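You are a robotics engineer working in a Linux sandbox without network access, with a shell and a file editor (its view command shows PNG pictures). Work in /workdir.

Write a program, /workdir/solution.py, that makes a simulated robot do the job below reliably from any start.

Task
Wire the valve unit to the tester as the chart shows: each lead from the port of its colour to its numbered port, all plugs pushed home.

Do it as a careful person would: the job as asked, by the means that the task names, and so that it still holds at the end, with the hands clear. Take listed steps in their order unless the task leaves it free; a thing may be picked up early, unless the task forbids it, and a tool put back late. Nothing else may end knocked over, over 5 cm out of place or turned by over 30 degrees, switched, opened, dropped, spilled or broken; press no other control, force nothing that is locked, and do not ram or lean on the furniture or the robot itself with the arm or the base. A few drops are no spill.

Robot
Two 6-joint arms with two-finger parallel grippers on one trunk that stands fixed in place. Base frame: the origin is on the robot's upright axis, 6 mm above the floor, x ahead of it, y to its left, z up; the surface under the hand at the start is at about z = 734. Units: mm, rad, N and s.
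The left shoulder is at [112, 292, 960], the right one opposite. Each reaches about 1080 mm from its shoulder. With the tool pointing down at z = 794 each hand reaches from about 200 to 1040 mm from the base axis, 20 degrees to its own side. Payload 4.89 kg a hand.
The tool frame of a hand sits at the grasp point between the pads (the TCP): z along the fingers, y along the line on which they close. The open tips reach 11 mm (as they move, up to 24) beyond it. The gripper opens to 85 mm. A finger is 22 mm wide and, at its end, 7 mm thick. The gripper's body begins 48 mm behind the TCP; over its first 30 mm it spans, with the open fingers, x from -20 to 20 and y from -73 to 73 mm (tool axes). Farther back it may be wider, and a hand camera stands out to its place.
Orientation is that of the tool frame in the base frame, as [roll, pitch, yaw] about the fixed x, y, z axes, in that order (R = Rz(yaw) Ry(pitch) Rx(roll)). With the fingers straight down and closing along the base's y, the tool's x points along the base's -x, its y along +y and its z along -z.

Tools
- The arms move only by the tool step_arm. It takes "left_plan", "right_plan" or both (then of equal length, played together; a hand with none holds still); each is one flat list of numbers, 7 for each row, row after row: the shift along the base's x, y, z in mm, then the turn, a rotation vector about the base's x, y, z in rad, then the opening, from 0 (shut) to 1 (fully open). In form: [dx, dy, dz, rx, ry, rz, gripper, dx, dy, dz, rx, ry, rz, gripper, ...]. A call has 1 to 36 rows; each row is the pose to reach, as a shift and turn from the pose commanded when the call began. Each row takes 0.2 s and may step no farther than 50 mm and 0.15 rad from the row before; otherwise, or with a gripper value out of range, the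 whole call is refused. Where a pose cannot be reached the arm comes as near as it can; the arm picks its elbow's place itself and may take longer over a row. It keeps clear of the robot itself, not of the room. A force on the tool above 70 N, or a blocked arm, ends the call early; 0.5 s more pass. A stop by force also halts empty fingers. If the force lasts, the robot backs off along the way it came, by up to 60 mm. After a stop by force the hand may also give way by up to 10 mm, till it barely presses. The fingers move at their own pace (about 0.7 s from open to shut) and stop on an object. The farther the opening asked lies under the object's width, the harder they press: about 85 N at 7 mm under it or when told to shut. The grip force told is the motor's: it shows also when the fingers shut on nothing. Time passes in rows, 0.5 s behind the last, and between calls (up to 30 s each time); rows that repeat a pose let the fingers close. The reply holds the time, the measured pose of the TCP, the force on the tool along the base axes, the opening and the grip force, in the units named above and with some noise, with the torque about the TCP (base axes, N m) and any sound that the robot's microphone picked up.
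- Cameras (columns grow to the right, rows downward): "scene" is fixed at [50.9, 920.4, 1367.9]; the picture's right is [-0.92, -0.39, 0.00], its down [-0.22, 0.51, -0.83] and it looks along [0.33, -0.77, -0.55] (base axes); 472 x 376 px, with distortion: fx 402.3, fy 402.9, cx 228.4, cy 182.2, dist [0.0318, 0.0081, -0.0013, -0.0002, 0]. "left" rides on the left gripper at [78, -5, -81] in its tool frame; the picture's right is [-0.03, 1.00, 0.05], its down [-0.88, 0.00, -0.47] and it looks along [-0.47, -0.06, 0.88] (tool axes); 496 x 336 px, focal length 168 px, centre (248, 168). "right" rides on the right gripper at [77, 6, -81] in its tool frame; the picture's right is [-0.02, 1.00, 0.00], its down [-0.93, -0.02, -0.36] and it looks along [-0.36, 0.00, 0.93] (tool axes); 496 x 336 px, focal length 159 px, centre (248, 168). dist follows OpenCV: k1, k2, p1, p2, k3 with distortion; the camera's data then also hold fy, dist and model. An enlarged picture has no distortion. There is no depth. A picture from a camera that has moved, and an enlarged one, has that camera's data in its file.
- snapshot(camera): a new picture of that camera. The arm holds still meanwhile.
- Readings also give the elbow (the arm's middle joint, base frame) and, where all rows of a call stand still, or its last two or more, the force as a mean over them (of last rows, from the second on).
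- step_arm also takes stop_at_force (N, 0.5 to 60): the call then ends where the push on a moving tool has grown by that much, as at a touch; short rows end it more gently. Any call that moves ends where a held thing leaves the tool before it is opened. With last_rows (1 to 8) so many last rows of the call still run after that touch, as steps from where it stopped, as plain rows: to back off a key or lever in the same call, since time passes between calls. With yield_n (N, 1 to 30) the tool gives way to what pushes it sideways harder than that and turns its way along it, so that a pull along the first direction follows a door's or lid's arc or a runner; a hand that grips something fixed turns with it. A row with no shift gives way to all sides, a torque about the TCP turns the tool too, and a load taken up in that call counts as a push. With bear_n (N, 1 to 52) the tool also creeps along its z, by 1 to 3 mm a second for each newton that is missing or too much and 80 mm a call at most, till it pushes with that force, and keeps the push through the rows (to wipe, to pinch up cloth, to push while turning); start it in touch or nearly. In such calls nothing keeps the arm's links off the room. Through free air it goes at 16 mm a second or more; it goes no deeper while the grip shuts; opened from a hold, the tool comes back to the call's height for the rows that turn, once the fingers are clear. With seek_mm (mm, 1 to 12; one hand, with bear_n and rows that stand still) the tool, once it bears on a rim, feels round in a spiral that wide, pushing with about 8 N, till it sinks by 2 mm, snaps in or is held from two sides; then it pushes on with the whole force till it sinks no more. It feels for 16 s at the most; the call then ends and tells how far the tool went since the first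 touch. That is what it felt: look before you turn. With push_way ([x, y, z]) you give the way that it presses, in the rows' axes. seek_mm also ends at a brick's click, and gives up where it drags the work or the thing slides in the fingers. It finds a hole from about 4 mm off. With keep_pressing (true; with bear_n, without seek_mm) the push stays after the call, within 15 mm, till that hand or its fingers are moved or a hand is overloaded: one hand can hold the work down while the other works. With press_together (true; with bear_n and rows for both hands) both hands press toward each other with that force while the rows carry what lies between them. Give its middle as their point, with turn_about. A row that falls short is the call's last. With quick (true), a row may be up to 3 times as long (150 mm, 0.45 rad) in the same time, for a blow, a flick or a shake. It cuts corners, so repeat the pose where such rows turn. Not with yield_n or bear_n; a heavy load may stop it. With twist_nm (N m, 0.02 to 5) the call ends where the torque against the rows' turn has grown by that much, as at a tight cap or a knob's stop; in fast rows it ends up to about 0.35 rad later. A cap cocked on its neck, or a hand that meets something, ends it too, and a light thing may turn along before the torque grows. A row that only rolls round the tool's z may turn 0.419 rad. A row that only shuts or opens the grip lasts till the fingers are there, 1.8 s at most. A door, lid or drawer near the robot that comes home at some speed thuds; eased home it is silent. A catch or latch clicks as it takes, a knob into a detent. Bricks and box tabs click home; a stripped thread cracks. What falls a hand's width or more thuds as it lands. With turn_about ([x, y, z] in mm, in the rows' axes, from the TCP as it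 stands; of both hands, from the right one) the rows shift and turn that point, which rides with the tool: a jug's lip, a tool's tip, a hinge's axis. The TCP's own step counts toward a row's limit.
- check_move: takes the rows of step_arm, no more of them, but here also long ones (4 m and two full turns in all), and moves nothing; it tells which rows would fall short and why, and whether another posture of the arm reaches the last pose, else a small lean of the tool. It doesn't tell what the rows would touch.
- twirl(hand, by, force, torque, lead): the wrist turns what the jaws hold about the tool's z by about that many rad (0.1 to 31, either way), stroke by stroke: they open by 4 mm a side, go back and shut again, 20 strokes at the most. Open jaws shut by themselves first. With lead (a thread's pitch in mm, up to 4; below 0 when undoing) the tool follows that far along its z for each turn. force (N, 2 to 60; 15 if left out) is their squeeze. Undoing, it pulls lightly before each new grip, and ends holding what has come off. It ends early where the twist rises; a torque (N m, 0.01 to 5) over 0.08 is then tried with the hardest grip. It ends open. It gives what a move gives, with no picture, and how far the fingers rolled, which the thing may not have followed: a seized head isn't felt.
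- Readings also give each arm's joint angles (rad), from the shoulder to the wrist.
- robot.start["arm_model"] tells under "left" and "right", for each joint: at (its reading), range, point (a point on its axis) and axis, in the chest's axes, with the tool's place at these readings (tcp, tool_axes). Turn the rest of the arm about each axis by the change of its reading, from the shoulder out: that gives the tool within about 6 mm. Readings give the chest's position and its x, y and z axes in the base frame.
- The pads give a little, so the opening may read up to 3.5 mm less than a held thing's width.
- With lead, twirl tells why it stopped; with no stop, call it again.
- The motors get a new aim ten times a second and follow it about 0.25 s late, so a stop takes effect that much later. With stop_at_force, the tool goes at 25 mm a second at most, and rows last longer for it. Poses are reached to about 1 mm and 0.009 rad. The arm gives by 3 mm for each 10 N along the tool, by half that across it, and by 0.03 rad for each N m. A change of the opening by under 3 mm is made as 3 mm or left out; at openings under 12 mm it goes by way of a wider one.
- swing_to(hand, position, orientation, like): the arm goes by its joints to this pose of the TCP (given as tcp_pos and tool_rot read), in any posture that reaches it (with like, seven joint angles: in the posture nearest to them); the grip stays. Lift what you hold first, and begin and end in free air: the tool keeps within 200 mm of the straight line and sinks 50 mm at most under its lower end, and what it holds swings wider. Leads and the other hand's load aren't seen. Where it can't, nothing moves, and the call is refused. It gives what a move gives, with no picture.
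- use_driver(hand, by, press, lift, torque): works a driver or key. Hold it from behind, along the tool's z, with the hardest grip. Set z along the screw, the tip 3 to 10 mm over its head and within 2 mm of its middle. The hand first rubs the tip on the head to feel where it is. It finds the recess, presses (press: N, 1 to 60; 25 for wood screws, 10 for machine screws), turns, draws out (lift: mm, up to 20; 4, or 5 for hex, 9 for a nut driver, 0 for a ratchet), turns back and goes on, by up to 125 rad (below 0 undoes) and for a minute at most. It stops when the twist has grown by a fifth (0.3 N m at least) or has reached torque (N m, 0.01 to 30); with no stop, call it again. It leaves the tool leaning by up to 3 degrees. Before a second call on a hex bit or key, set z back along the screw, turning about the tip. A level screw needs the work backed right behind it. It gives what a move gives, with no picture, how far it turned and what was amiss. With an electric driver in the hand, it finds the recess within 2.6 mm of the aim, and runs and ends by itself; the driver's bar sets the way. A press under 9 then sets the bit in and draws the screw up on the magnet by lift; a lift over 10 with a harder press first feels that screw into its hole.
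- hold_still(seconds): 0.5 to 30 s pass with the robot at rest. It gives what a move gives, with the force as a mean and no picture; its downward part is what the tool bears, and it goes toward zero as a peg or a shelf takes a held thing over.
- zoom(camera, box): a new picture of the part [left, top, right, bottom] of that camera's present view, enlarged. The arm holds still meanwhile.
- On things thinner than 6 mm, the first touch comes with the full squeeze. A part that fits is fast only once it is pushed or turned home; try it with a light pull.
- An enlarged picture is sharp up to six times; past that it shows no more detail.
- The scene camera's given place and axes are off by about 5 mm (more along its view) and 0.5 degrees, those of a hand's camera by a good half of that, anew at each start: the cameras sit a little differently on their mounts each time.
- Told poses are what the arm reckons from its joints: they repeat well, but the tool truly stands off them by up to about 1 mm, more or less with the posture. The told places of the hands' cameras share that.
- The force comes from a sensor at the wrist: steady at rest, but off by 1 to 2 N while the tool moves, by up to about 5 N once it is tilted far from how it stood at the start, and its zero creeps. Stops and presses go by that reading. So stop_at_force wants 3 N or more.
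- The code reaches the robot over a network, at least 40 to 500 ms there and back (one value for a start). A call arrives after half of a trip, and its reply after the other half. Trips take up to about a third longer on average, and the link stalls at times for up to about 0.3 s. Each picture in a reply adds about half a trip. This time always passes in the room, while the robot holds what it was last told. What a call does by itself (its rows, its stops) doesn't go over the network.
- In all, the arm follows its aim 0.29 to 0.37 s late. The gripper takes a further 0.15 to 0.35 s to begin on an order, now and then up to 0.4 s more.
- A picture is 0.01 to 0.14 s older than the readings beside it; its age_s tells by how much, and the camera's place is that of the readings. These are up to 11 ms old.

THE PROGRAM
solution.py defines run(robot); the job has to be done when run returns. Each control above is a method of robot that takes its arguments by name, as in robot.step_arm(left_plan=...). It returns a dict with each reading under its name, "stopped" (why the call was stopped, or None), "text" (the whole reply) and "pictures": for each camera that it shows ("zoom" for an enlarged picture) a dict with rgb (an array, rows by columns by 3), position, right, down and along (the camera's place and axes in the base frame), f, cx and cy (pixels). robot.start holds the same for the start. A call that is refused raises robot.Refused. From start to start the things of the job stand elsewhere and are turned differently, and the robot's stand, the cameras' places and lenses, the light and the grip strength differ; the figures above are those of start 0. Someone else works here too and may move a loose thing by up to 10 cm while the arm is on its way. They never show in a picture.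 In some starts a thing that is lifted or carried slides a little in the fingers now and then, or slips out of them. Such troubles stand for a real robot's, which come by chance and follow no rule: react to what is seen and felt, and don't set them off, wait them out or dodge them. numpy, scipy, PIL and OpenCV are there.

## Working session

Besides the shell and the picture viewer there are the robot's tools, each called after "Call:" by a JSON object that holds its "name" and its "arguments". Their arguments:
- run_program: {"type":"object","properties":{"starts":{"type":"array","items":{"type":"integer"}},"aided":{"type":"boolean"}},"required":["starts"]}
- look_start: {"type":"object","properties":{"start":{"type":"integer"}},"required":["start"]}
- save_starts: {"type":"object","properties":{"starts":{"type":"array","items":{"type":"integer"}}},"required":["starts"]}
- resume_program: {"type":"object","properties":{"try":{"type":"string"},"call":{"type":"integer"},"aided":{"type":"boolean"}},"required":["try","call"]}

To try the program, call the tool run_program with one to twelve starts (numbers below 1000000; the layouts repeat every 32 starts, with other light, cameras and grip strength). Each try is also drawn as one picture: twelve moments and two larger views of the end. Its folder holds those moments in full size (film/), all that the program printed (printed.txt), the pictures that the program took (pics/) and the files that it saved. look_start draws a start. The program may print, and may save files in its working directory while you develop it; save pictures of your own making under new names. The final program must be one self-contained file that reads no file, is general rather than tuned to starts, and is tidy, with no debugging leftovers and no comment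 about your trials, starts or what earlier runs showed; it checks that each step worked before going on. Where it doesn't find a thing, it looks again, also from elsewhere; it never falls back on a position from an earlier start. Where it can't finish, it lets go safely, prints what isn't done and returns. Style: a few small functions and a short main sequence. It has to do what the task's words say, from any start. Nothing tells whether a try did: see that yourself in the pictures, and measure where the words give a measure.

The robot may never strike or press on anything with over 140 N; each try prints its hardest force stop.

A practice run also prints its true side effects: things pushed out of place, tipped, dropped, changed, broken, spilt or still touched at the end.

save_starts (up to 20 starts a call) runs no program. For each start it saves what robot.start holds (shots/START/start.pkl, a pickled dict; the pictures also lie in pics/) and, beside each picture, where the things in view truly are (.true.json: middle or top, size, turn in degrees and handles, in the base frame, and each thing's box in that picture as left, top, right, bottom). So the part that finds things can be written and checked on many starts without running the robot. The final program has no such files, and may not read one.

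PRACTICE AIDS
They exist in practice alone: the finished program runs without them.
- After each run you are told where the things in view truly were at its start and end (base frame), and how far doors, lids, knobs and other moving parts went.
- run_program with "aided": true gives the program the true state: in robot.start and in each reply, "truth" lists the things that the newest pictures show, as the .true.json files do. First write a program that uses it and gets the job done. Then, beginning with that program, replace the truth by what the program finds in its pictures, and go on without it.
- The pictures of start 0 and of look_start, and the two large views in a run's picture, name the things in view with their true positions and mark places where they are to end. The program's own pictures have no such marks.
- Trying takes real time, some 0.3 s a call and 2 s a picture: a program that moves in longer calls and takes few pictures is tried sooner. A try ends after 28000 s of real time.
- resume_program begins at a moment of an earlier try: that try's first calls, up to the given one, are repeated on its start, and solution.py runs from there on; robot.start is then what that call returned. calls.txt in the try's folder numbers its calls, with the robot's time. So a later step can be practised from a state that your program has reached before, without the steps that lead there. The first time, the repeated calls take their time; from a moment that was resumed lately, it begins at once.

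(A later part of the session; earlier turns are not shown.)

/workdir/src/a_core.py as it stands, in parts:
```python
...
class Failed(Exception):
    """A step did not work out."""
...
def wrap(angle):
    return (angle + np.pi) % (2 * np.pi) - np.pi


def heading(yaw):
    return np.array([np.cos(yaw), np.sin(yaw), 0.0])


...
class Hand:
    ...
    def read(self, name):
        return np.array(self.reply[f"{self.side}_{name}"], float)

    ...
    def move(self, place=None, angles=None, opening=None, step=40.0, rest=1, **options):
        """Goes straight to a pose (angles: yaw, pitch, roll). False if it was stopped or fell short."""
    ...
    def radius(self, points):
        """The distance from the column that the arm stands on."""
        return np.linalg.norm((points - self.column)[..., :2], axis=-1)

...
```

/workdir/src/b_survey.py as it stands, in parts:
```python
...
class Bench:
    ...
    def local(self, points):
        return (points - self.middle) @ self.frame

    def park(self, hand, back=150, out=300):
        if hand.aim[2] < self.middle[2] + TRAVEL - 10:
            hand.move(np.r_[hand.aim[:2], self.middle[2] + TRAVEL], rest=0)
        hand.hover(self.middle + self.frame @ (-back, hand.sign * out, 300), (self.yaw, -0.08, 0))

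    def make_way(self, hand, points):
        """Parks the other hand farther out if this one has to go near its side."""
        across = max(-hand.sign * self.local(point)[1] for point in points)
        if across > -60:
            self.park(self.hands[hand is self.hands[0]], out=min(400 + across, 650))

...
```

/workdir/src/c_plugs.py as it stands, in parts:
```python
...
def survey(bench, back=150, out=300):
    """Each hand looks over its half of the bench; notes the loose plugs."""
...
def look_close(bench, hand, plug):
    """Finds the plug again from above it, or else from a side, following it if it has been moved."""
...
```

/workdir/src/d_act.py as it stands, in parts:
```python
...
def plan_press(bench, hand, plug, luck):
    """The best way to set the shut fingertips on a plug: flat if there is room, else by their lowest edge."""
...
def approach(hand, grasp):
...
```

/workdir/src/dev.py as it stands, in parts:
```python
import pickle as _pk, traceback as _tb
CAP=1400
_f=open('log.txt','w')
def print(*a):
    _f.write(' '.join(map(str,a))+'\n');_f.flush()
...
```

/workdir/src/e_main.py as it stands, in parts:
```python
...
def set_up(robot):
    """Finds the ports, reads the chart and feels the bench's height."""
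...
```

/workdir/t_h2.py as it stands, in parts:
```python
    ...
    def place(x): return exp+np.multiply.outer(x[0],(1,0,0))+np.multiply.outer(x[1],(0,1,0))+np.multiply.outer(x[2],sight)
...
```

View /workdir/runs/038_start406/film.png

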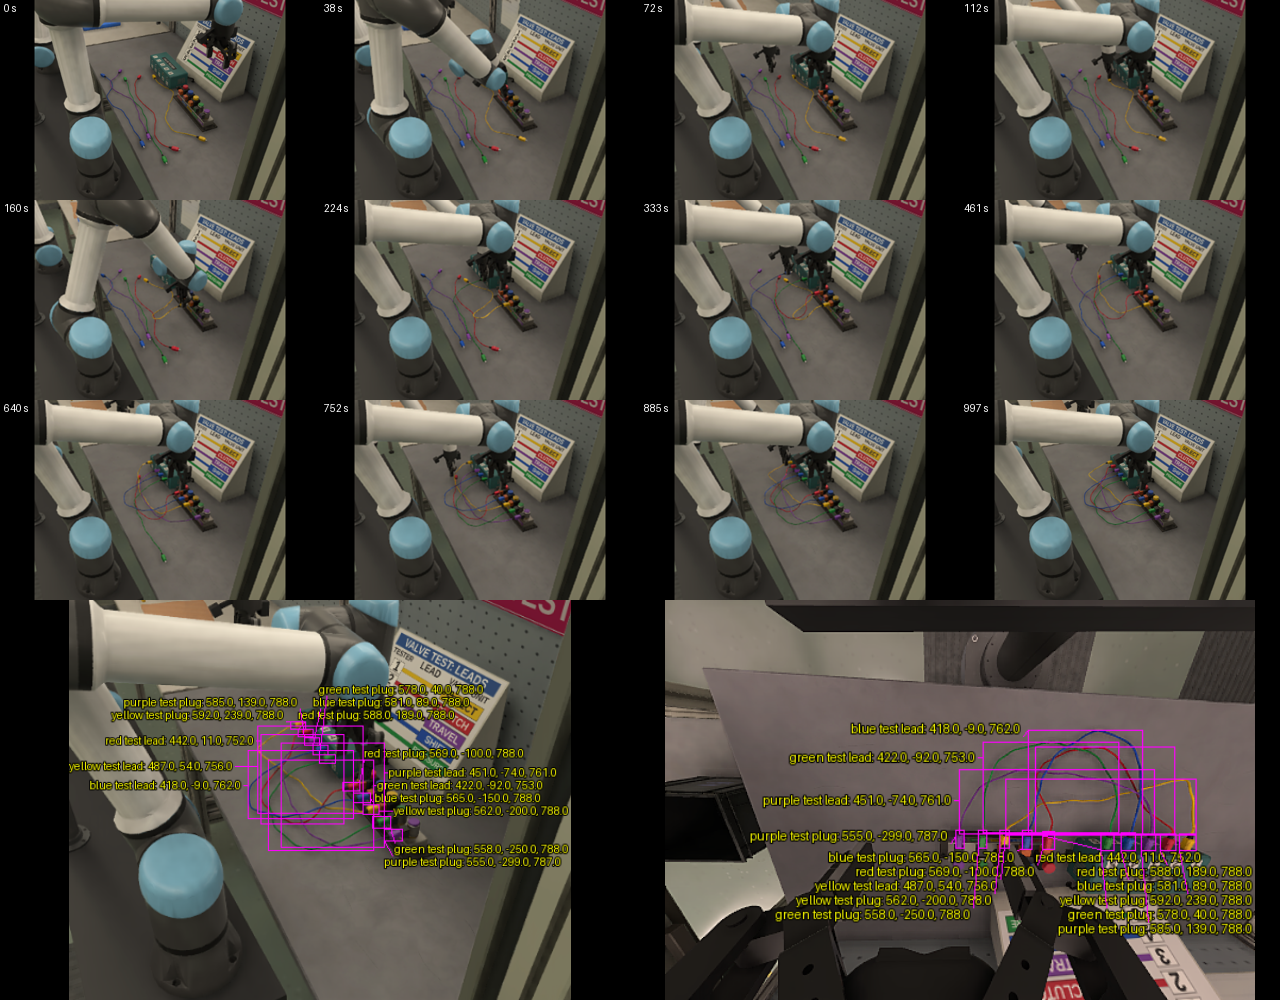

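```bash
cd /workdir && cat > solution.py <<'EOF'
def run(robot):
    print("\n".join(l for l in robot.start["text"].splitlines() if not any(w in l for w in ("joint", "elbow", "chest"))))
    robot.snapshot(camera="left"); robot.snapshot(camera="right")
EOF
awk '{printf "%s:%.1f:%s ", $1,$2-p,substr($4,1,2); p=$2}' runs/038_start406/calls.txt | sed 's/:st//g' | cut -c1-6000
```

```text
1:0.1:zo 2:0.3:zo 3:0.3:zo 4:1.5 5:0.1:zo 6:2.2 7:0.1:zo 8:1.9 9:0.2:zo 10:2.3 11:0.1:zo 12:2.5 13:0.2:zo 14:3.5 15:0.1:zo 16:3.1 17:0.1:zo 18:2.6 19:0.1:zo 20:2.5 21:0.2:zo 22:2.2 23:0.2:zo 24:1.4 25:2.8 26:2.6 27:0.2:zo 28:1.9 29:0.2:zo 30:2.1 31:0.1:zo 32:2.6 33:0.1:zo 34:3.3 35:0.1:zo 36:3.1 37:0.1:zo 38:2.5 39:0.2:zo 40:2.3 41:0.2:zo 42:2.4 43:0.2:zo 44:3.0 45:0.2:zo 46:2.0 47:0.1:zo 48:3.0 49:1.4 50:1.5 51:0.1:zo 52:1.0:zo 53:3.2 54:1.4 55:3.5 56:2.4 57:1.5 58:3.6 59:1.4 60:2.2 61:1.4 62:2.3 63:0.1:zo 64:0.9:zo 65:4.2 66:0.1:zo 67:1.3:ch 68:2.9 69:1.7 70:3.1 71:2.0 72:5.2 73:3.2 74:1.2 75:1.0 76:2.5 77:1.4 78:1.4 79:0.1:zo 80:1.0:zo 81:3.6 82:0.2:zo 83:1.1:ch 84:1.9 85:1.6 86:3.2 87:1.7 88:2.2 89:4.0 90:8.3 91:2.0 92:1.4 93:0.2:zo 94:3.6 95:2.1 96:3.9 97:3.3 98:2.5 99:1.2 100:1.6 101:1.3 102:2.6 103:1.5 104:1.4 105:0.1:zo 106:0.9:zo 107:4.4 108:0.2:zo 109:1.1:ch 110:1.9 111:1.6 112:3.2 113:1.8 114:2.3 115:2.9 116:8.2 117:2.0 118:1.4 119:0.2:zo 120:3.2 121:2.0 122:3.8 123:2.7 124:3.6 125:3.2 126:1.2 127:1.4 128:1.2 129:2.8 130:1.5 131:1.4 132:0.1:zo 133:0.8:zo 134:3.4 135:0.1:zo 136:1.1:ch 137:1.9 138:1.6 139:3.2 140:1.8 141:2.3 142:2.9 143:12.9 144:2.0 145:1.4 146:0.1:zo 147:3.1 148:2.1 149:4.0 150:3.0 151:2.8 152:1.2 153:1.7 154:1.2 155:2.8 156:1.4 157:1.4 158:0.2:zo 159:0.8:zo 160:4.8 161:0.1:zo 162:1.0:ch 163:1.9 164:1.6 165:3.0 166:1.9 167:2.2 168:3.0 169:12.1 170:2.0 171:1.4 172:0.1:zo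 173:3.2 174:2.1 175:3.6 176:2.7 177:3.2 178:1.3 179:1.6 180:1.2 181:2.6 182:1.4 183:1.4 184:0.2:zo 185:0.8:zo 186:4.7 187:0.1:zo 188:1.2:ch 189:1.9 190:1.7 191:3.2 192:1.8 193:2.3 194:3.0 195:5.1 196:2.2 197:1.4 198:0.1:zo 199:3.3 200:2.1 201:3.8 202:3.3 203:2.6 204:1.2 205:1.7 206:1.2 207:2.4 208:1.4 209:1.5 210:0.1:zo 211:0.7:zo 212:3.5 213:0.2:zo 214:1.1:ch 215:0.5:ch 216:2.5 217:1.6 218:3.0 219:2.1 220:5.2 221:1.2 222:1.1 223:2.2 224:1.6 225:1.4 226:0.1:zo 227:0.8:zo 228:3.2 229:0.1:zo 230:1.1:ch 231:1.3 232:1.6 233:3.2 234:1.8 235:2.3 236:2.9 237:8.2 238:2.1 239:1.4 240:0.1:zo 241:3.2 242:2.1 243:3.8 244:2.7 245:2.8 246:1.3 247:1.6 248:1.2 249:2.7 250:1.4 251:1.4 252:0.1:zo 253:0.7:zo 254:4.6 255:0.2:zo 256:1.1:ch 257:1.9 258:1.6 259:3.2 260:1.7 261:2.2 262:3.0 263:7.0 264:2.0 265:1.5 266:0.1:zo 267:3.2 268:2.0 269:3.6 270:3.0 271:2.8 272:1.3 273:1.6 274:1.2 275:2.4 276:1.4 277:1.4 278:0.2:zo 279:0.7:zo 280:4.3 281:0.2:zo 282:1.0:ch 283:1.4 284:1.6 285:3.1 286:1.8 287:1.9 288:5.0 289:1.0 290:2.0 291:1.6 292:1.5 293:4.0 294:1.4 295:1.4 296:0.1:zo 297:0.6:zo 298:4.2 299:0.2:zo 300:1.2:ch 301:1.9 302:1.6 303:3.2 304:1.9 305:2.2 306:3.0 307:8.5 308:2.0 309:1.4 310:0.2:zo 311:3.2 312:2.1 313:3.8 314:3.2 315:2.8 316:1.2 317:1.4 318:1.2 319:2.7 320:1.4 321:1.4 322:0.2:zo 323:0.6:zo 324:4.3 325:0.2:zo 326:1.1:ch 327:2.1 328:1.6 329:3.2 330:2.0 331:1.9 332:2.7 333:1.1 334:2.0 335:1.6 336:1.5 337:4.2 338:1.4 339:1.4 340:0.1:zo 341:0.7:zo 342:4.3 343:0.2:zo 344:1.2:ch 345:1.9 346:1.6 347:3.3 348:1.6 349:2.2 350:3.0 351:8.6 352:2.0 353:1.4 354:0.1:zo 355:3.3 356:2.0 357:4.0 358:3.1 359:2.7 360:1.3 361:1.6 362:1.3 363:2.4 364:1.4 365:1.4 366:0.2:zo 367:0.6:zo 368:3.0 369:0.1:zo 370:1.2:ch 371:0.5:ch 372:2.2 373:1.6 374:3.2 375:2.0 376:5.2 377:1.7 378:1.2 379:1.6 380:1.3 381:2.2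 382:1.4 383:1.4 384:0.1:zo 385:0.7:zo 386:3.5 387:0.1:zo 388:1.2:ch 389:1.7 390:1.6 391:3.1 392:2.2 393:2.2 394:3.1 395:2.6 396:2.0 397:1.4 398:0.1:zo 399:5.8 400:5.3 401:2.1 402:1.3 403:1.2 404:2.3 405:2.2 406:1.4 407:0.2:zo 408:0.6:zo 409:2.2 410:0.1:zo 411:1.2:ch 412:1.8 413:1.6 414:3.0 415:1.8 416:2.2 417:3.0 418:3.8 419:2.0 420:1.4 421:0.1:zo 422:3.5 423:2.0 424:4.5 425:1.9 426:1.2 427:1.7 428:1.2 429:2.4 430:2.8 431:0.2:zo 432:1.8 433:1.6 434:3.3 435:1.9 436:2.1 437:2.7 438:3.1 439:3.8 440:2.2 441:0.2:zo 442:2.6 443:2.6 444:1.9 445:3.6 446:1.3 447:1.6 448:1.2 449:2.8 450:3.5 451:1.2 452:1.6 453:1.3 454:1.8 455:4.1 456:1.3 457:1.8 458:1.2 459:1.2 460:2.2 461:1.4 462:2.6 463:0.1:zo 464:1.4 465:1.7 466:3.2 467:1.6 468:2.0 469:2.5 470:3.2 471:3.6 472:1.3 473:1.6 474:1.4 475:2.6 476:1.4 477:2.8 478:0.1:zo 479:1.8 480:1.6 481:3.3 482:1.8 483:2.1 484:2.6 485:3.1 486:3.5 487:1.2 488:1.6 489:1.2 490:2.5 491:1.4 492:2.6 493:0.1:zo 494:2.9 495:2.6 496:0.1:zo 497:3.0 498:2.6 499:0.2:zo 500:2.8 
```

Call:
{"name": "resume_program", "arguments": {"try": "038_start441", "call": 109}}

```text
start 441: the program ran to its end; ended at 192 s after 2 calls; force stops 1, the hardest at 101 N; side effects: tl yellow lead b is still touched; picture: runs/039_start441/film.png
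truly, at the start (base frame, mm): red test lead middle [439.0, -10.0, 733.0]; red test plug middle [482.0, 295.0, 738.0], turned -80.0 degrees; red test plug middle [388.0, -314.0, 738.0], turned -87.0 degrees; blue test lead middle [376.0, -22.0, 734.0]; blue test plug middle [395.0, 275.0, 738.0], turned -91.0 degrees; blue test plug middle [279.0, -294.0, 738.0], turned -104.0 degrees; yellow test lead middle [472.0, 79.0, 735.0]; yellow test plug middle [469.0, 383.0, 738.0], turned -169.0 degrees; yellow test plug middle [504.0, -205.0, 738.0], turned -47.0 degrees; green test lead middle [480.0, 61.0, 733.0]; green test plug middle [500.0, 375.0, 738.0], turned 150.0 degrees; green test plug middle [461.0, -253.0, 738.0], turned 50.0 degrees; purple test lead middle [260.0, 9.0, 731.0]; purple test plug middle [287.0, 294.0, 738.0], turned -179.0 degrees; purple test plug middle [376.0, -256.0, 738.0], turned -33.0 degrees; lead chart middle [806.0, 89.0, 897.0], turned -99.0 degrees
truly, at the end (base frame, mm): red test lead middle [440.0, -95.0, 734.0]; red test plug middle [409.0, 209.0, 738.0], turned -74.0 degrees; red test plug middle [362.0, -391.0, 738.0], turned -76.0 degrees; blue test lead middle [376.0, -22.0, 734.0]; blue test plug middle [395.0, 275.0, 738.0], turned -91.0 degrees; blue test plug middle [279.0, -294.0, 738.0], turned -104.0 degrees; yellow test lead middle [452.0, 71.0, 734.0]; yellow test plug middle [467.0, 385.0, 738.0], turned -9.0 degrees; yellow test plug middle [485.0, -239.0, 738.0], turned -71.0 degrees; green test lead middle [449.0, 48.0, 734.0]; green test plug middle [410.0, 360.0, 738.0], turned -18.0 degrees; green test plug middle [463.0, -265.0, 738.0], turned 64.0 degrees; purple test lead middle [260.0, 9.0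, 731.0]; purple test plug middle [287.0, 294.0, 738.0], turned -179.0 degrees; purple test plug middle [376.0, -256.0, 738.0], turned -33.0 degrees
clock: 190.9
left_tcp_pos: [387.3, 387.5, 1031.5]
left_tool_rot: [-3.141, -0.084, -3.097]
left_ft_force: [-0.6, -0.3, -0.4]
left_ft_torque: [0.02, -0.07, -0.02]
left_finger_gap: 85.3
left_gripper_force: 0.1
right_tcp_pos: [481.5, -232.2, 769.3]
right_tool_rot: [3.142, -0.004, -3.098]
right_ft_force: [-0.1, -0.6, 3.2]
right_ft_torque: [0.09, -0.07, -0.01]
right_finger_gap: 0.0
right_gripper_force: 28.5
stops so far: 1, the hardest at 101 N
stopped in row 8 (right hand): the force on the tool passed its limit at 101 N (the readings are from after the stop); the commanded pose is now the measured one
```

```bash
cd /workdir && ls runs/039_start441/pics | tail -8; python3 -c "
from PIL import Image
import glob
fs=sorted(glob.glob('runs/039_start441/pics/*.png'))[-2:]
import os
z=sorted(glob.glob('runs/038_start441/pics/*.png'))
print([os.path.basename(f) for f in z[28:48]])
ims=[Image.open(f).resize((744,504)) for f in fs]
W=Image.new('RGB',(1488,504))
for i,m in enumerate(ims): W.paste(m,(744*i,0))
W.save('spike.png')
"
```

```text
138_left.json
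138_left.png
139_right.json
139_right.png
['064_zoom.png', '079_zoom.png', '080_zoom.png', '083_zoom.png', '102_zoom.png', '103_zoom.png', '106_zoom.png', '124_zoom.png', '125_zoom.png', '128_zoom.png', '143_zoom.png', '144_zoom.png', '146_zoom.png', '163_zoom.png', '164_zoom.png', '166_zoom.png', '179_zoom.png', '191_zoom.png', '192_zoom.png', '195_zoom.png']
```

View /workdir/spike.png

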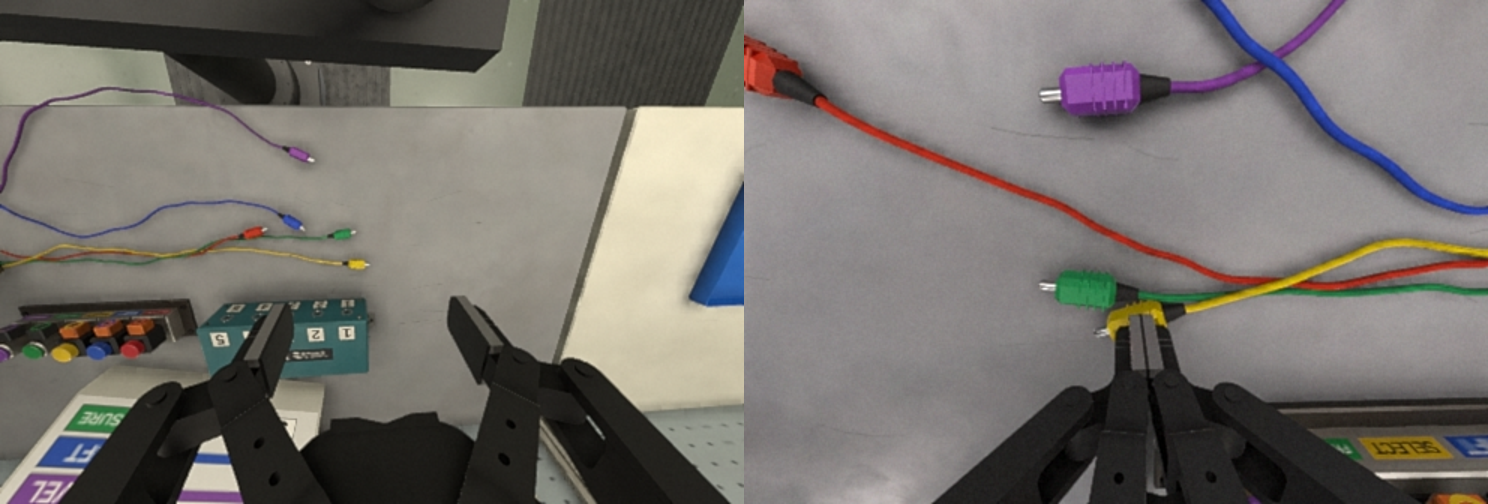

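```bash
cd /workdir && cat mkres.py; cat build.sh; cat ed.py; ls *.py; grep -n "def slide_out" -A26 src/d_act.py
```

```text
# mkres.py state.pkl body.py : builds a solution.py that resumes with a saved state; body defines go(bench)
import sys,glob,base64
src=''.join(open(f).read() for f in sorted(glob.glob('src/[a-e]_*.py')))
src+='''
import pickle,base64
def run(robot):
    d=pickle.loads(base64.b64decode(%r)); b=Bench.__new__(Bench); b.hands=[]
    for h in d['hands']:
        H=Hand.__new__(Hand); vars(H).update(h); H.robot=robot; b.hands.append(H)
    r=robot.hold_still(seconds=0.5)
    for H in b.hands: H.reply=r
    b.ports=[]
    for p in d['ports']:
        P=Port(*[None]*5); vars(P).update(p); P.hand=b.hands[p['hand']=='right']; b.ports.append(P)
    b.top=dict(zip(b.hands,d['top'])); b.sheets={}; b.plugs=[]
    for k in ('yaw','frame','middle','rows'): setattr(b,k,d[k])
    go(b)
'''%base64.b64encode(open(sys.argv[1],'rb').read())
open('solution.py','w').write(src+open(sys.argv[2]).read()+open('src/dev.py').read())
#!/bin/bash
# dev build (logs to log.txt, rec.pkl) by default; "final" strips the #DBG lines
cd /workdir
if [ "$1" = final ]; then cat src/[a-e]_*.py | grep -v '#DBG' > solution.py; else cat src/[a-e]_*.py src/dev.py > solution.py; fi
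python3 -m py_compile solution.py
import re
A,B,C,D,M=('src/%s.py'%n for n in ('a_core','b_survey','c_plugs','d_act','e_main'))
def sub(f,a,b):
    s=open(f).read(); assert s.count(a)==1,(f,a,s.count(a)); open(f,'w').write(s.replace(a,b))
def func(f,name,new):
    s=open(f).read(); m=re.search(r'^def %s\(.*?(?=^def |^class |^# ---|\Z)'%name,s,re.S|re.M); assert m,name
    open(f,'w').write(s[:m.start()]+(new.strip('\n')+'\n\n\n' if new else '')+s[m.end():])
base.py
body.py
body_c.py
body_c1.py
body_lost.py
body_lost2.py
body_y.py
e.py
ed.py
final_v1.py
geo.py
lg.py
mkres.py
mont.py
o1.py
o2.py
o3.py
off.py
sheets.py
solution.py
solution_038.py
t_br.py
t_c.py
t_caps.py
t_cov2.py
t_cov3.py
t_cover.py
t_h.py
t_h2.py
t_i.py
t_labels.py
t_paths.py
t_paths2.py
t_plugsat.py
t_sat.py
t_tester.py
tr.py
196:def slide_out(bench, port, plug):
197-    """Sets the fingertips on a plug and slides it toward a clear place. False if there is no room for that."""
198-    hand, press = port.hand, plan_press(bench, port.hand, plug, port.luck)
199-    if not press:
200-        return False
201-    way, out = free_spot(bench, hand, plug.place, plug) - plug.place, -heading(bench.yaw)
202-    ways = [way * min(1.0, 80 / np.linalg.norm(way))]
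203-    if press.angles[1:] == (0, 0) and (press.place - plug.place - press.along * heading(plug.yaw)) @ out > 7.5:
204-        # Pressed at its edge, a plug slides only lengthwise.
205-        ways = [length * (0.26 * out - heading(plug.yaw)) for length in (50, 25)]
206-    tips = press.place - TIPS * attitude(*press.angles)[:, 2]
207-    clear = [way for way in ways
208-             if all(fits(bench, hand, point, press.angles, 0) for point in np.linspace(tips, tips + way, 12))]
209-    approach(hand, press)
210-    pressing = {"bear_n": 6, "keep_pressing": True, "push_way": [0, 0, -1]}
211-    hand.move(rest=5, **pressing)
212-    print('slide', (clear[0] if clear else 60 * out) @ bench.frame, hand.read('tcp_pos') - press.place)  #DBG
213-    hand.move(hand.aim + (clear[0] if clear else 60 * out), step=2, **pressing)
214-    sunk = press.place[2] - hand.read("tcp_pos")[2]
215-    hand.move(hand.aim + 70 * attitude(*press.angles)[:, 2], rest=0)
216-    if sunk > HALF_WIDTH:
217-        raise Failed("the fingertips slid off the plug")
218-    return True
219-
220-
221-# ---------------------------------------------------------------- plugging in
222-
```

```bash
cd /workdir && cat > exp_slide.py <<'EOF'

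def run(robot):
    bench = set_up(robot)
    rng = np.random.default_rng(int(abs(bench.middle[0]) * 10))
    for trial in range(30):
        v = trial % 5
        survey(bench)
        plugs = [p for p in bench.plugs if p.score > 0.7 and -240 < bench.local(p.place)[0] < -20]
        plug = plugs[rng.integers(len(plugs))]
        hand = bench.hands[int(bench.local(plug.place)[1] < 0)]
        try:
            bench.make_way(hand, [plug.place])
            plug, sheet = look_close(bench, hand, plug)
            press = plan_press(bench, hand, plug, lambda: 0)
            ahead = bench.local(plug.place)[0]
            way = 60 * heading(bench.yaw + (np.pi if ahead > -150 else 0) + rng.uniform(-0.9, 0.9))
            if not press or press.angles[1:] != (0, 0) or hand.radius(press.place + way) < 290:
                raise Failed('skip')
            approach(hand, press._replace(opening=4 if v == 2 else 0))
            pressing = {"bear_n": 3 if v == 1 else 6, "keep_pressing": True, "push_way": [0, 0, -1]}
            hand.move(rest=5, **pressing)
            p0 = hand.read('tcp_pos'); res = []; gone = 0
            for leg in (1, 0, 1):
                before = hand.read('tcp_pos')
                goal = np.r_[(p0 + leg * way)[:2], hand.aim[2]]
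                if v == 3:
                    hand.move(goal, step=2, stop_at_force=12)
                else:
                    hand.move(goal, step=5 if v == 4 else 2, **pressing)
                gone += np.linalg.norm((hand.read('tcp_pos') - before)[:2])
                sunk = press.place[2] - hand.read("tcp_pos")[2]
                res.append('%.0f/%.1f' % (sunk, hand.read('ft_force')[2]))
                if hand.reply['stopped']:
                    res.append(hand.reply['stopped'][:85]); break
                if sunk > HALF_WIDTH:
                    res.append('OFF'); break
            at = hand.read('tcp_pos')
            hand.move(hand.aim + 70 * UP, rest=0)
            print('RES', v, 'gone %.0f' % gone, 'rel %.0f' % np.degrees(wrap(plug.yaw - np.arctan2(way[1], way[0]))), *res)
            after, _ = look_close(bench, hand, plug._replace(place=np.r_[at[:2], plug.place[2]]))
            print('LAG', v, '%.0f' % np.linalg.norm((after.place - plug.place - (at - p0))[:2]))
        except Failed as e:
            print('FAIL', v, e)
        bench.park(hand)
EOF
cat src/[a-e]_*.py exp_slide.py src/dev.py | sed 's/^CAP=1400/CAP=4000/; s/finally: _pk.dump.*/finally: pass/' > solution.py; python3 -m py_compile solution.py
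```

```text
(no output)
```

Call:
{"name": "run_program", "arguments": {"starts": [87,441,406,77,54,265], "aided": true}}

```text
start 87: the program ran to its end; ended at 1394 s after 644 calls; force stops 2, the hardest at 70 N; side effects: none; picture: runs/040_start87/film.png
truly, at the start (base frame, mm): red test lead middle [424.0, -41.0, 749.0]; red test plug middle [527.0, 253.0, 754.0], turned 65.0 degrees; red test plug middle [324.0, -339.0, 754.0], turned -14.0 degrees; blue test lead middle [376.0, 52.0, 749.0]; blue test plug middle [436.0, 358.0, 754.0], turned 42.0 degrees; blue test plug middle [372.0, -261.0, 754.0], turned -83.0 degrees; yellow test lead middle [659.0, 98.0, 749.0]; yellow test plug middle [670.0, 400.0, 754.0], turned 93.0 degrees; yellow test plug middle [607.0, -207.0, 754.0], turned -51.0 degrees; green test lead middle [424.0, -27.0, 750.0]; green test plug middle [438.0, 287.0, 754.0], turned -43.0 degrees; green test plug middle [411.0, -341.0, 754.0], turned -137.0 degrees; purple test lead middle [489.0, 64.0, 750.0]; purple test plug middle [505.0, 361.0, 754.0], turned -115.0 degrees; purple test plug middle [455.0, -228.0, 754.0], turned -40.0 degrees; lead chart middle [882.0, -43.0, 903.0], turned -114.0 degrees
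truly, at the end (base frame, mm): red test lead middle [429.0, -2.0, 749.0]; red test plug middle [519.0, 300.0, 754.0], turned -71.0 degrees; red test plug middle [336.0, -304.0, 754.0], turned -1.0 degrees; blue test lead middle [376.0, 52.0, 749.0]; blue test plug middle [436.0, 358.0, 754.0], turned -91.0 degrees; blue test plug middle [372.0, -261.0, 754.0], turned -84.0 degrees; yellow test lead middle [643.0, 101.0, 749.0]; yellow test plug middle [689.0, 402.0, 754.0], turned 77.0 degrees; yellow test plug middle [521.0, -181.0, 754.0], turned -77.0 degrees; green test lead middle [424.0, -27.0, 749.0]; green test plug middle [438.0, 287.0, 754.0], turned -43.0 degrees; green test plug middle [411.0, -341.0, 754.0], turned -59.0 degrees; purple test lead middle [496.0, 44.0, 749.0]; purple test plug middle [521.0, 355.0, 754.0], turned -119.0 degrees; purple test plug middle [507.0, -271.0, 754.0], turned 7.0 degrees

start 441: the program ran to its end; ended at 1328 s after 622 calls; force stops 11, the hardest at 113 N; side effects: none; picture: runs/040_start441/film.png
truly, at the start (base frame, mm): red test lead middle [439.0, -10.0, 733.0]; red test plug middle [482.0, 295.0, 738.0], turned -80.0 degrees; red test plug middle [388.0, -314.0, 738.0], turned -87.0 degrees; blue test lead middle [376.0, -22.0, 734.0]; blue test plug middle [395.0, 275.0, 738.0], turned -91.0 degrees; blue test plug middle [279.0, -294.0, 738.0], turned -104.0 degrees; yellow test lead middle [472.0, 79.0, 735.0]; yellow test plug middle [469.0, 383.0, 738.0], turned -169.0 degrees; yellow test plug middle [504.0, -205.0, 738.0], turned -47.0 degrees; green test lead middle [480.0, 61.0, 733.0]; green test plug middle [500.0, 375.0, 738.0], turned 150.0 degrees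; green test plug middle [461.0, -253.0, 738.0], turned 50.0 degrees; purple test lead middle [260.0, 9.0, 731.0]; purple test plug middle [287.0, 294.0, 738.0], turned -179.0 degrees; purple test plug middle [376.0, -256.0, 738.0], turned -33.0 degrees; lead chart middle [806.0, 89.0, 897.0], turned -99.0 degrees
truly, at the end (base frame, mm): red test lead middle [398.0, 8.0, 733.0]; red test plug middle [354.0, 315.0, 738.0], turned 79.0 degrees; red test plug middle [360.0, -301.0, 738.0], turned 80.0 degrees; blue test lead middle [363.0, -27.0, 734.0]; blue test plug middle [328.0, 272.0, 738.0], turned -119.0 degrees; blue test plug middle [267.0, -312.0, 738.0], turned -117.0 degrees; yellow test lead middle [406.0, 7.0, 735.0]; yellow test plug middle [335.0, 312.0, 738.0], turned 156.0 degrees; yellow test plug middle [393.0, -301.0, 738.0], turned -55.0 degrees; green test lead middle [421.0, 73.0, 733.0]; green test plug middle [380.0, 382.0, 738.0], turned 104.0 degrees; green test plug middle [402.0, -236.0, 738.0], turned -101.0 degrees; purple test lead middle [242.0, 14.0, 723.0]; purple test plug middle [287.0, 296.0, 738.0], turned 173.0 degrees; purple test plug middle [356.0, -255.0, 738.0], turned -67.0 degrees

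start 406: the program ran to its end; ended at 1298 s after 629 calls; force stops 9, the hardest at 104 N; side effects: none; picture: runs/040_start406/film.png
truly, at the start (base frame, mm): red test lead middle [403.0, -89.0, 734.0]; red test plug middle [498.0, 195.0, 739.0], turned -80.0 degrees; red test plug middle [394.0, -380.0, 739.0], turned -96.0 degrees; blue test lead middle [295.0, 13.0, 734.0]; blue test plug middle [314.0, 308.0, 739.0], turned 174.0 degrees; blue test plug middle [283.0, -294.0, 739.0], turned -79.0 degrees; yellow test lead middle [517.0, -121.0, 734.0]; yellow test plug middle [572.0, 161.0, 739.0], turned -55.0 degrees; yellow test plug middle [526.0, -386.0, 739.0], turned -59.0 degrees; green test lead middle [368.0, -99.0, 734.0]; green test plug middle [414.0, 212.0, 739.0], turned -138.0 degrees; green test plug middle [324.0, -411.0, 739.0], turned -47.0 degrees; purple test lead middle [350.0, 38.0, 735.0]; purple test plug middle [425.0, 307.0, 739.0], turned -165.0 degrees; purple test plug middle [325.0, -268.0, 739.0], turned -57.0 degrees; lead chart middle [836.0, 2.0, 884.0], turned -89.0 degrees
truly, at the end (base frame, mm): red test lead middle [390.0, -91.0, 734.0]; red test plug middle [432.0, 218.0, 739.0], turned 86.0 degrees; red test plug middle [396.0, -405.0, 739.0], turned 12.0 degrees; blue test lead middle [291.0, 15.0, 734.0]; blue test plug middle [318.0, 319.0, 739.0], turned -124.0 degrees; blue test plug middle [283.0, -294.0, 739.0], turned -73.0 degrees; yellow test lead middle [482.0, -112.0, 734.0]; yellow test plug middle [418.0, 93.0, 739.0], turned 13.0 degrees; yellow test plug middle [477.0, -357.0, 739.0], turned -142.0 degrees; green test lead middle [358.0, -33.0, 734.0]; green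 test plug middle [426.0, 260.0, 739.0], turned -95.0 degrees; green test plug middle [320.0, -342.0, 739.0], turned -20.0 degrees; purple test lead middle [327.0, 43.0, 734.0]; purple test plug middle [443.0, 302.0, 739.0], turned 132.0 degrees; purple test plug middle [325.0, -267.0, 739.0], turned 26.0 degrees

start 77: the program ran to its end; ended at 1308 s after 644 calls; force stops 4, the hardest at 105 N; side effects: none; picture: runs/040_start77/film.png
truly, at the start (base frame, mm): red test lead middle [554.0, 90.0, 742.0]; red test plug middle [551.0, 404.0, 745.0], turned -122.0 degrees; red test plug middle [578.0, -223.0, 745.0], turned -47.0 degrees; blue test lead middle [338.0, -70.0, 739.0]; blue test plug middle [347.0, 216.0, 745.0], turned 76.0 degrees; blue test plug middle [406.0, -371.0, 745.0], turned -22.0 degrees; yellow test lead middle [561.0, -97.0, 741.0]; yellow test plug middle [611.0, 212.0, 745.0], turned -104.0 degrees; yellow test plug middle [526.0, -409.0, 745.0], turned -28.0 degrees; green test lead middle [547.0, 60.0, 742.0]; green test plug middle [568.0, 337.0, 745.0], turned -63.0 degrees; green test plug middle [498.0, -236.0, 745.0], turned -87.0 degrees; purple test lead middle [484.0, 25.0, 740.0]; purple test plug middle [469.0, 296.0, 745.0], turned -87.0 degrees; purple test plug middle [421.0, -243.0, 745.0], turned -99.0 degrees
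truly, at the end (base frame, mm): red test lead middle [511.0, 70.0, 742.0]; red test plug middle [485.0, 379.0, 745.0], turned -25.0 degrees; red test plug middle [580.0, -235.0, 745.0], turned -94.0 degrees; blue test lead middle [338.0, -76.0, 739.0]; blue test plug middle [345.0, 218.0, 745.0], turned -127.0 degrees; blue test plug middle [397.0, -383.0, 745.0], turned -14.0 degrees; yellow test lead middle [545.0, -127.0, 741.0]; yellow test plug middle [553.0, 182.0, 745.0], turned -95.0 degrees; yellow test plug middle [448.0, -404.0, 745.0], turned -79.0 degrees; green test lead middle [531.0, 23.0, 743.0]; green test plug middle [498.0, 310.0, 745.0], turned -75.0 degrees; green test plug middle [489.0, -287.0, 745.0], turned 169.0 degrees; purple test lead middle [485.0, 31.0, 740.0]; purple test plug middle [426.0, 328.0, 745.0], turned -137.0 degrees; purple test plug middle [446.0, -250.0, 745.0], turned -96.0 degrees

start 54: the program ran to its end; ended at 1163 s after 630 calls; force stops 0; side effects: none; picture: runs/040_start54/film.png
truly, at the start (base frame, mm): red test lead middle [404.0, -90.0, 734.0]; red test plug middle [498.0, 198.0, 739.0], turned -74.0 degrees; red test plug middle [393.0, -389.0, 739.0], turned -84.0 degrees; blue test lead middle [295.0, 15.0, 734.0]; blue test plug middle [316.0, 315.0, 739.0], turned 152.0 degrees; blue test plug middle [283.0, -294.0, 739.0], turned -79.0 degrees; yellow test lead middle [519.0, -116.0, 734.0]; yellow test plug middle [572.0, 175.0, 739.0], turned -59.0 degrees; yellow test plug middle [526.0, -387.0, 739.0], turned -71.0 degrees; green test lead middle [368.0, -99.0, 734.0]; green test plug middle [414.0, 212.0, 739.0], turned -139.0 degrees; green test plug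 middle [324.0, -411.0, 739.0], turned -46.0 degrees; purple test lead middle [350.0, 39.0, 735.0]; purple test plug middle [426.0, 308.0, 739.0], turned -172.0 degrees; purple test plug middle [325.0, -268.0, 739.0], turned -56.0 degrees; lead chart middle [836.0, 2.0, 884.0], turned -89.0 degrees
truly, at the end (base frame, mm): red test lead middle [407.0, -64.0, 734.0]; red test plug middle [453.0, 246.0, 739.0], turned 54.0 degrees; red test plug middle [403.0, -377.0, 739.0], turned -47.0 degrees; blue test lead middle [292.0, 18.0, 734.0]; blue test plug middle [322.0, 327.0, 739.0], turned -106.0 degrees; blue test plug middle [283.0, -294.0, 739.0], turned -72.0 degrees; yellow test lead middle [530.0, -117.0, 734.0]; yellow test plug middle [589.0, 181.0, 739.0], turned -60.0 degrees; yellow test plug middle [552.0, -395.0, 739.0], turned -52.0 degrees; green test lead middle [362.0, -91.0, 734.0]; green test plug middle [381.0, 223.0, 739.0], turned -122.0 degrees; green test plug middle [325.0, -403.0, 739.0], turned -57.0 degrees; purple test lead middle [348.0, 35.0, 734.0]; purple test plug middle [412.0, 327.0, 739.0], turned 165.0 degrees; purple test plug middle [322.0, -276.0, 739.0], turned -27.0 degrees

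start 265: the program ran to its end; ended at 1127 s after 613 calls; force stops 2, the hardest at 70 N; side effects: none; picture: runs/040_start265/film.png
truly, at the start (base frame, mm): red test lead middle [537.0, 194.0, 744.0]; red test plug middle [528.0, 499.0, 748.0], turned -63.0 degrees; red test plug middle [503.0, -104.0, 748.0], turned -118.0 degrees; blue test lead middle [319.0, 267.0, 743.0]; blue test plug middle [293.0, 557.0, 748.0], turned -118.0 degrees; blue test plug middle [358.0, -29.0, 748.0], turned -64.0 degrees; yellow test lead middle [493.0, 247.0, 744.0]; yellow test plug middle [476.0, 559.0, 748.0], turned -127.0 degrees; yellow test plug middle [534.0, -56.0, 749.0], turned -68.0 degrees; green test lead middle [437.0, 124.0, 744.0]; green test plug middle [459.0, 433.0, 748.0], turned -135.0 degrees; green test plug middle [382.0, -184.0, 748.0], turned -28.0 degrees; purple test lead middle [449.0, 157.0, 744.0]; purple test plug middle [364.0, 416.0, 748.0], turned -97.0 degrees; purple test plug middle [470.0, -134.0, 748.0], turned -66.0 degrees
truly, at the end (base frame, mm): red test lead middle [537.0, 198.0, 744.0]; red test plug middle [533.0, 513.0, 748.0], turned 45.0 degrees; red test plug middle [532.0, -117.0, 749.0], turned 89.0 degrees; blue test lead middle [319.0, 267.0, 743.0]; blue test plug middle [293.0, 557.0, 748.0], turned -118.0 degrees; blue test plug middle [358.0, -29.0, 748.0], turned -64.0 degrees; yellow test lead middle [501.0, 239.0, 744.0]; yellow test plug middle [476.0, 553.0, 748.0], turned 135.0 degrees; yellow test plug middle [550.0, -65.0, 749.0], turned -68.0 degrees; green test lead middle [432.0, 125.0, 744.0]; green test plug middle [480.0, 436.0, 748.0], turned -63.0 degrees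; green test plug middle [382.0, -185.0, 748.0], turned -13.0 degrees; purple test lead middle [437.0, 157.0, 744.0]; purple test plug middle [334.0, 421.0, 748.0], turned -122.0 degrees; purple test plug middle [432.0, -150.0, 748.0], turned -68.0 degrees
```

```bash
cd /workdir && cat > t_exp.py <<'EOF'
import sys,glob,re,collections,numpy as np
tot=collections.defaultdict(list)
for d in sorted(glob.glob('runs/%s_start*'%sys.argv[1])):
    R=collections.defaultdict(list); gone=collections.Counter()
    for l in open(d+'/log.txt'):
        w=l.split()
        if w and w[0]=='RES':
            m=re.search(r'limit at (\d+)',l)
            R[w[1]].append(('!'+m[1] if m else 'off' if 'OFF' in l else 'stop' if 'stopped' in l else 'ok')); gone[w[1]]+=float(w[3])
            tot[w[1]].append((float(w[3]),bool(m),'OFF' in l))
        if w and w[0]=='LAG': R[w[1]][-1]+='(%s)'%w[2]
    print(d)
    for v in sorted(R): print('  ',v,int(gone[v]),*R[v])
for v in sorted(tot): print(v,len(tot[v]),np.sum(tot[v],0))
EOF
python3 t_exp.py 040
```

```text
runs/040_start265
   0 362 off(43) off(41) off(54) off(20) off(55) off(38)
   1 387 off(31) off(20) off(44) off(39) off(42) off(19)
   2 119 stop(7) stop(11) stop(3) stop(3) stop(10) off(20)
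   3 745 !70(13) stop(14) ok(78) ok(77) ok(66) ok(65)
   4 322 off(59) off(58) off(56) off(58) !70(21) off(59)
runs/040_start406
   0 931 ok(21) ok(1) ok(3) ok(9) ok(0) off(40)
   1 739 ok(35) ok(14) off(46) ok(26) off(29)
   2 680 ok(2) ok(1) off(22) ok(3) off(44) !70(2)
   3 592 ok(0) ok(0) stop(8) !82(6) ok(66)
   4 201 !70(4) off(36) !70(4) !70(4) !70(30) !70(6)
runs/040_start441
   0 693 off(33) ok(6) !70(24) ok(64) !70(3) !113(33)
   1 603 ok(14) ok(45) off(38) off(34) !70(54) off(39)
   2 221 stop(3) off(42) off(41) !70(6) stop(6) !83(13)
   3 482 stop(22) ok(78) ok(6) stop(4) !70(4) stop(2)
   4 367 !70(1) ok(28) off(59) !70(25) !70(6) !73(15)
runs/040_start54
   0 294 off(43) off(61) off(41) off(35) off(59) off(38)
   1 344 off(44) off(21) off(42) off(20) off(41) off(42)
   2 440 off(50) off(41) off(37) off(57) ok(6) off(37)
   3 872 ok(88) ok(78) ok(79) ok(73) ok(55) stop(4)
   4 360 off(60) off(58) off(59) off(57) off(58) off(57)
runs/040_start77
   0 979 ok(5) ok(6) ok(31) ok(4) off(23) ok(29)
   1 683 off(49) off(22) off(22) ok(13) off(56) off(19)
   2 374 off(42) stop(23) !72(20) off(43) stop(24) stop(12)
   3 711 ok(6) stop(9) ok(3) ok(17) stop(2) !70(1)
   4 585 off(56) !70(37) off(20) off(30) off(3) !105(8)
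runs/040_start87
   0 994 ok(23) ok(5) ok(1) off(19) ok(10) ok(6)
   1 815 off(47) ok(12) off(20) off(21) ok(7) ok(11)
   2 477 stop(20) ok(4) stop(19) stop(7) ok(1) stop(0)
   3 883 ok(4) stop(1) ok(1) ok(0) ok(1) stop(1)
   4 557 ok(30) ok(5) off(20) !70(3) off(44) !70(3)
0 36 [4.253e+03 3.000e+00 1.600e+01]
1 35 [3.571e+03 1.000e+00 2.500e+01]
2 36 [2311.    4.   12.]
3 35 [4.285e+03 4.000e+00 0.000e+00]
4 36 [2392.   14.   19.]
```

```bash
cd /workdir && python3 - <<'EOF'
s=open('exp_slide.py').read()
s=s.replace('range(30)','range(20)').replace('v = trial % 5','v = 5 + trial % 2').replace('step=5 if v == 4 else 2','step=1 if v == 5 else 0.5')
open('exp_slide2.py','w').write(s)
EOF
cat src/[a-e]_*.py exp_slide2.py src/dev.py | sed 's/^CAP=1400/CAP=4000/; s/finally: _pk.dump.*/finally: pass/' > solution.py; python3 -m py_compile solution.py
```

```text
(no output)
```

Call:
{"name": "run_program", "arguments": {"starts": [87,441,406,77], "aided": true}}

```text
start 87: the program ran to its end; ended at 1930 s after 629 calls; force stops 0; side effects: none; picture: runs/041_start87/film.png
truly, at the start (base frame, mm): red test lead middle [424.0, -41.0, 749.0]; red test plug middle [527.0, 253.0, 754.0], turned 65.0 degrees; red test plug middle [324.0, -339.0, 754.0], turned -14.0 degrees; blue test lead middle [376.0, 52.0, 749.0]; blue test plug middle [436.0, 358.0, 754.0], turned 42.0 degrees; blue test plug middle [372.0, -261.0, 754.0], turned -83.0 degrees; yellow test lead middle [659.0, 98.0, 749.0]; yellow test plug middle [670.0, 400.0, 754.0], turned 93.0 degrees; yellow test plug middle [607.0, -207.0, 754.0], turned -51.0 degrees; green test lead middle [424.0, -27.0, 750.0]; green test plug middle [438.0, 287.0, 754.0], turned -43.0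 degrees; green test plug middle [411.0, -341.0, 754.0], turned -137.0 degrees; purple test lead middle [489.0, 64.0, 750.0]; purple test plug middle [505.0, 361.0, 754.0], turned -115.0 degrees; purple test plug middle [455.0, -228.0, 754.0], turned -40.0 degrees; lead chart middle [882.0, -43.0, 903.0], turned -114.0 degrees
truly, at the end (base frame, mm): red test lead middle [423.0, -5.0, 749.0]; red test plug middle [573.0, 241.0, 754.0], turned 5.0 degrees; red test plug middle [338.0, -297.0, 754.0], turned 55.0 degrees; blue test lead middle [377.0, 52.0, 749.0]; blue test plug middle [436.0, 358.0, 754.0], turned -90.0 degrees; blue test plug middle [372.0, -261.0, 754.0], turned -85.0 degrees; yellow test lead middle [552.0, 21.0, 749.0]; yellow test plug middle [630.0, 326.0, 754.0], turned -113.0 degrees; yellow test plug middle [454.0, -277.0, 754.0], turned -77.0 degrees; green test lead middle [409.0, -45.0, 750.0]; green test plug middle [432.0, 267.0, 754.0], turned 127.0 degrees; green test plug middle [463.0, -345.0, 754.0], turned -122.0 degrees; purple test lead middle [470.0, 68.0, 749.0]; purple test plug middle [559.0, 368.0, 754.0], turned -58.0 degrees; purple test plug middle [418.0, -241.0, 754.0], turned -26.0 degrees

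start 441: the program ran to its end; ended at 1558 s after 552 calls; force stops 2, the hardest at 85 N; side effects: none; picture: runs/041_start441/film.png
truly, at the start (base frame, mm): red test lead middle [439.0, -10.0, 733.0]; red test plug middle [482.0, 295.0, 738.0], turned -80.0 degrees; red test plug middle [388.0, -314.0, 738.0], turned -87.0 degrees; blue test lead middle [376.0, -22.0, 734.0]; blue test plug middle [395.0, 275.0, 738.0], turned -91.0 degrees; blue test plug middle [279.0, -294.0, 738.0], turned -104.0 degrees; yellow test lead middle [472.0, 79.0, 735.0]; yellow test plug middle [469.0, 383.0, 738.0], turned -169.0 degrees; yellow test plug middle [504.0, -205.0, 738.0], turned -47.0 degrees; green test lead middle [480.0, 61.0, 733.0]; green test plug middle [500.0, 375.0, 738.0], turned 150.0 degrees; green test plug middle [461.0, -253.0, 738.0], turned 50.0 degrees; purple test lead middle [260.0, 9.0, 731.0]; purple test plug middle [287.0, 294.0, 738.0], turned -179.0 degrees; purple test plug middle [376.0, -256.0, 738.0], turned -33.0 degrees; lead chart middle [806.0, 89.0, 897.0], turned -99.0 degrees
truly, at the end (base frame, mm): red test lead middle [411.0, -137.0, 733.0]; red test plug middle [369.0, 168.0, 738.0], turned -162.0 degrees; red test plug middle [405.0, -452.0, 738.0], turned 67.0 degrees; blue test lead middle [366.0, -23.0, 734.0]; blue test plug middle [343.0, 283.0, 738.0], turned -95.0 degrees; blue test plug middle [278.0, -301.0, 738.0], turned -112.0 degrees; yellow test lead middle [422.0, 19.0, 734.0]; yellow test plug middle [376.0, 314.0, 738.0], turned 56.0 degrees; yellow test plug middle [452.0, -281.0, 738.0], turned -29.0 degrees; green test lead middle [415.0, 96.0, 733.0]; green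 test plug middle [381.0, 410.0, 738.0], turned 125.0 degrees; green test plug middle [425.0, -219.0, 738.0], turned -6.0 degrees; purple test lead middle [298.0, -10.0, 733.0]; purple test plug middle [285.0, 292.0, 738.0], turned 171.0 degrees; purple test plug middle [387.0, -307.0, 738.0], turned 102.0 degrees

start 406: the program ran to its end; ended at 1487 s after 535 calls; force stops 4, the hardest at 86 N; side effects: none; picture: runs/041_start406/film.png
truly, at the start (base frame, mm): red test lead middle [403.0, -89.0, 734.0]; red test plug middle [498.0, 195.0, 739.0], turned -80.0 degrees; red test plug middle [394.0, -380.0, 739.0], turned -96.0 degrees; blue test lead middle [295.0, 13.0, 734.0]; blue test plug middle [314.0, 308.0, 739.0], turned 174.0 degrees; blue test plug middle [283.0, -294.0, 739.0], turned -79.0 degrees; yellow test lead middle [517.0, -121.0, 734.0]; yellow test plug middle [572.0, 161.0, 739.0], turned -55.0 degrees; yellow test plug middle [526.0, -386.0, 739.0], turned -59.0 degrees; green test lead middle [368.0, -99.0, 734.0]; green test plug middle [414.0, 212.0, 739.0], turned -138.0 degrees; green test plug middle [324.0, -411.0, 739.0], turned -47.0 degrees; purple test lead middle [350.0, 38.0, 735.0]; purple test plug middle [425.0, 307.0, 739.0], turned -165.0 degrees; purple test plug middle [325.0, -268.0, 739.0], turned -57.0 degrees; lead chart middle [836.0, 2.0, 884.0], turned -89.0 degrees
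truly, at the end (base frame, mm): red test lead middle [378.0, -91.0, 734.0]; red test plug middle [472.0, 203.0, 739.0], turned -80.0 degrees; red test plug middle [353.0, -394.0, 739.0], turned 7.0 degrees; blue test lead middle [287.0, 16.0, 734.0]; blue test plug middle [320.0, 322.0, 739.0], turned -99.0 degrees; blue test plug middle [283.0, -294.0, 739.0], turned -71.0 degrees; yellow test lead middle [491.0, -96.0, 734.0]; yellow test plug middle [466.0, 156.0, 739.0], turned -20.0 degrees; yellow test plug middle [413.0, -352.0, 739.0], turned -118.0 degrees; green test lead middle [358.0, -53.0, 734.0]; green test plug middle [461.0, 220.0, 739.0], turned -50.0 degrees; green test plug middle [318.0, -362.0, 739.0], turned -21.0 degrees; purple test lead middle [348.0, 89.0, 734.0]; purple test plug middle [424.0, 392.0, 739.0], turned 100.0 degrees; purple test plug middle [324.0, -225.0, 739.0], turned 49.0 degrees

start 77: the program ran to its end; ended at 1715 s after 609 calls; force stops 1, the hardest at 70 N; side effects: none; picture: runs/041_start77/film.png
truly, at the start (base frame, mm): red test lead middle [554.0, 90.0, 742.0]; red test plug middle [551.0, 404.0, 745.0], turned -122.0 degrees; red test plug middle [578.0, -223.0, 745.0], turned -47.0 degrees; blue test lead middle [338.0, -70.0, 739.0]; blue test plug middle [347.0, 216.0, 745.0], turned 76.0 degrees; blue test plug middle [406.0, -371.0, 745.0], turned -22.0 degrees; yellow test lead middle [561.0, -97.0, 741.0]; yellow test plug middle [611.0, 212.0, 745.0], turned -104.0 degrees; yellow test plug middle [526.0, -409.0, 745.0], turned -28.0 degrees; green test lead middle [547.0, 60.0, 742.0]; green test plug middle [568.0, 337.0, 745.0], turned -63.0 degrees; green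 test plug middle [498.0, -236.0, 745.0], turned -87.0 degrees; purple test lead middle [484.0, 25.0, 740.0]; purple test plug middle [469.0, 296.0, 745.0], turned -87.0 degrees; purple test plug middle [421.0, -243.0, 745.0], turned -99.0 degrees
truly, at the end (base frame, mm): red test lead middle [509.0, 48.0, 742.0]; red test plug middle [517.0, 360.0, 745.0], turned -82.0 degrees; red test plug middle [503.0, -261.0, 745.0], turned -168.0 degrees; blue test lead middle [335.0, -75.0, 740.0]; blue test plug middle [343.0, 223.0, 745.0], turned -95.0 degrees; blue test plug middle [407.0, -377.0, 745.0], turned -74.0 degrees; yellow test lead middle [528.0, -98.0, 740.0]; yellow test plug middle [528.0, 199.0, 745.0], turned -100.0 degrees; yellow test plug middle [487.0, -388.0, 745.0], turned 0.0 degrees; green test lead middle [523.0, 88.0, 742.0]; green test plug middle [555.0, 377.0, 745.0], turned -104.0 degrees; green test plug middle [491.0, -222.0, 745.0], turned -153.0 degrees; purple test lead middle [458.0, 19.0, 740.0]; purple test plug middle [425.0, 324.0, 745.0], turned -153.0 degrees; purple test plug middle [462.0, -290.0, 745.0], turned 124.0 degrees
```

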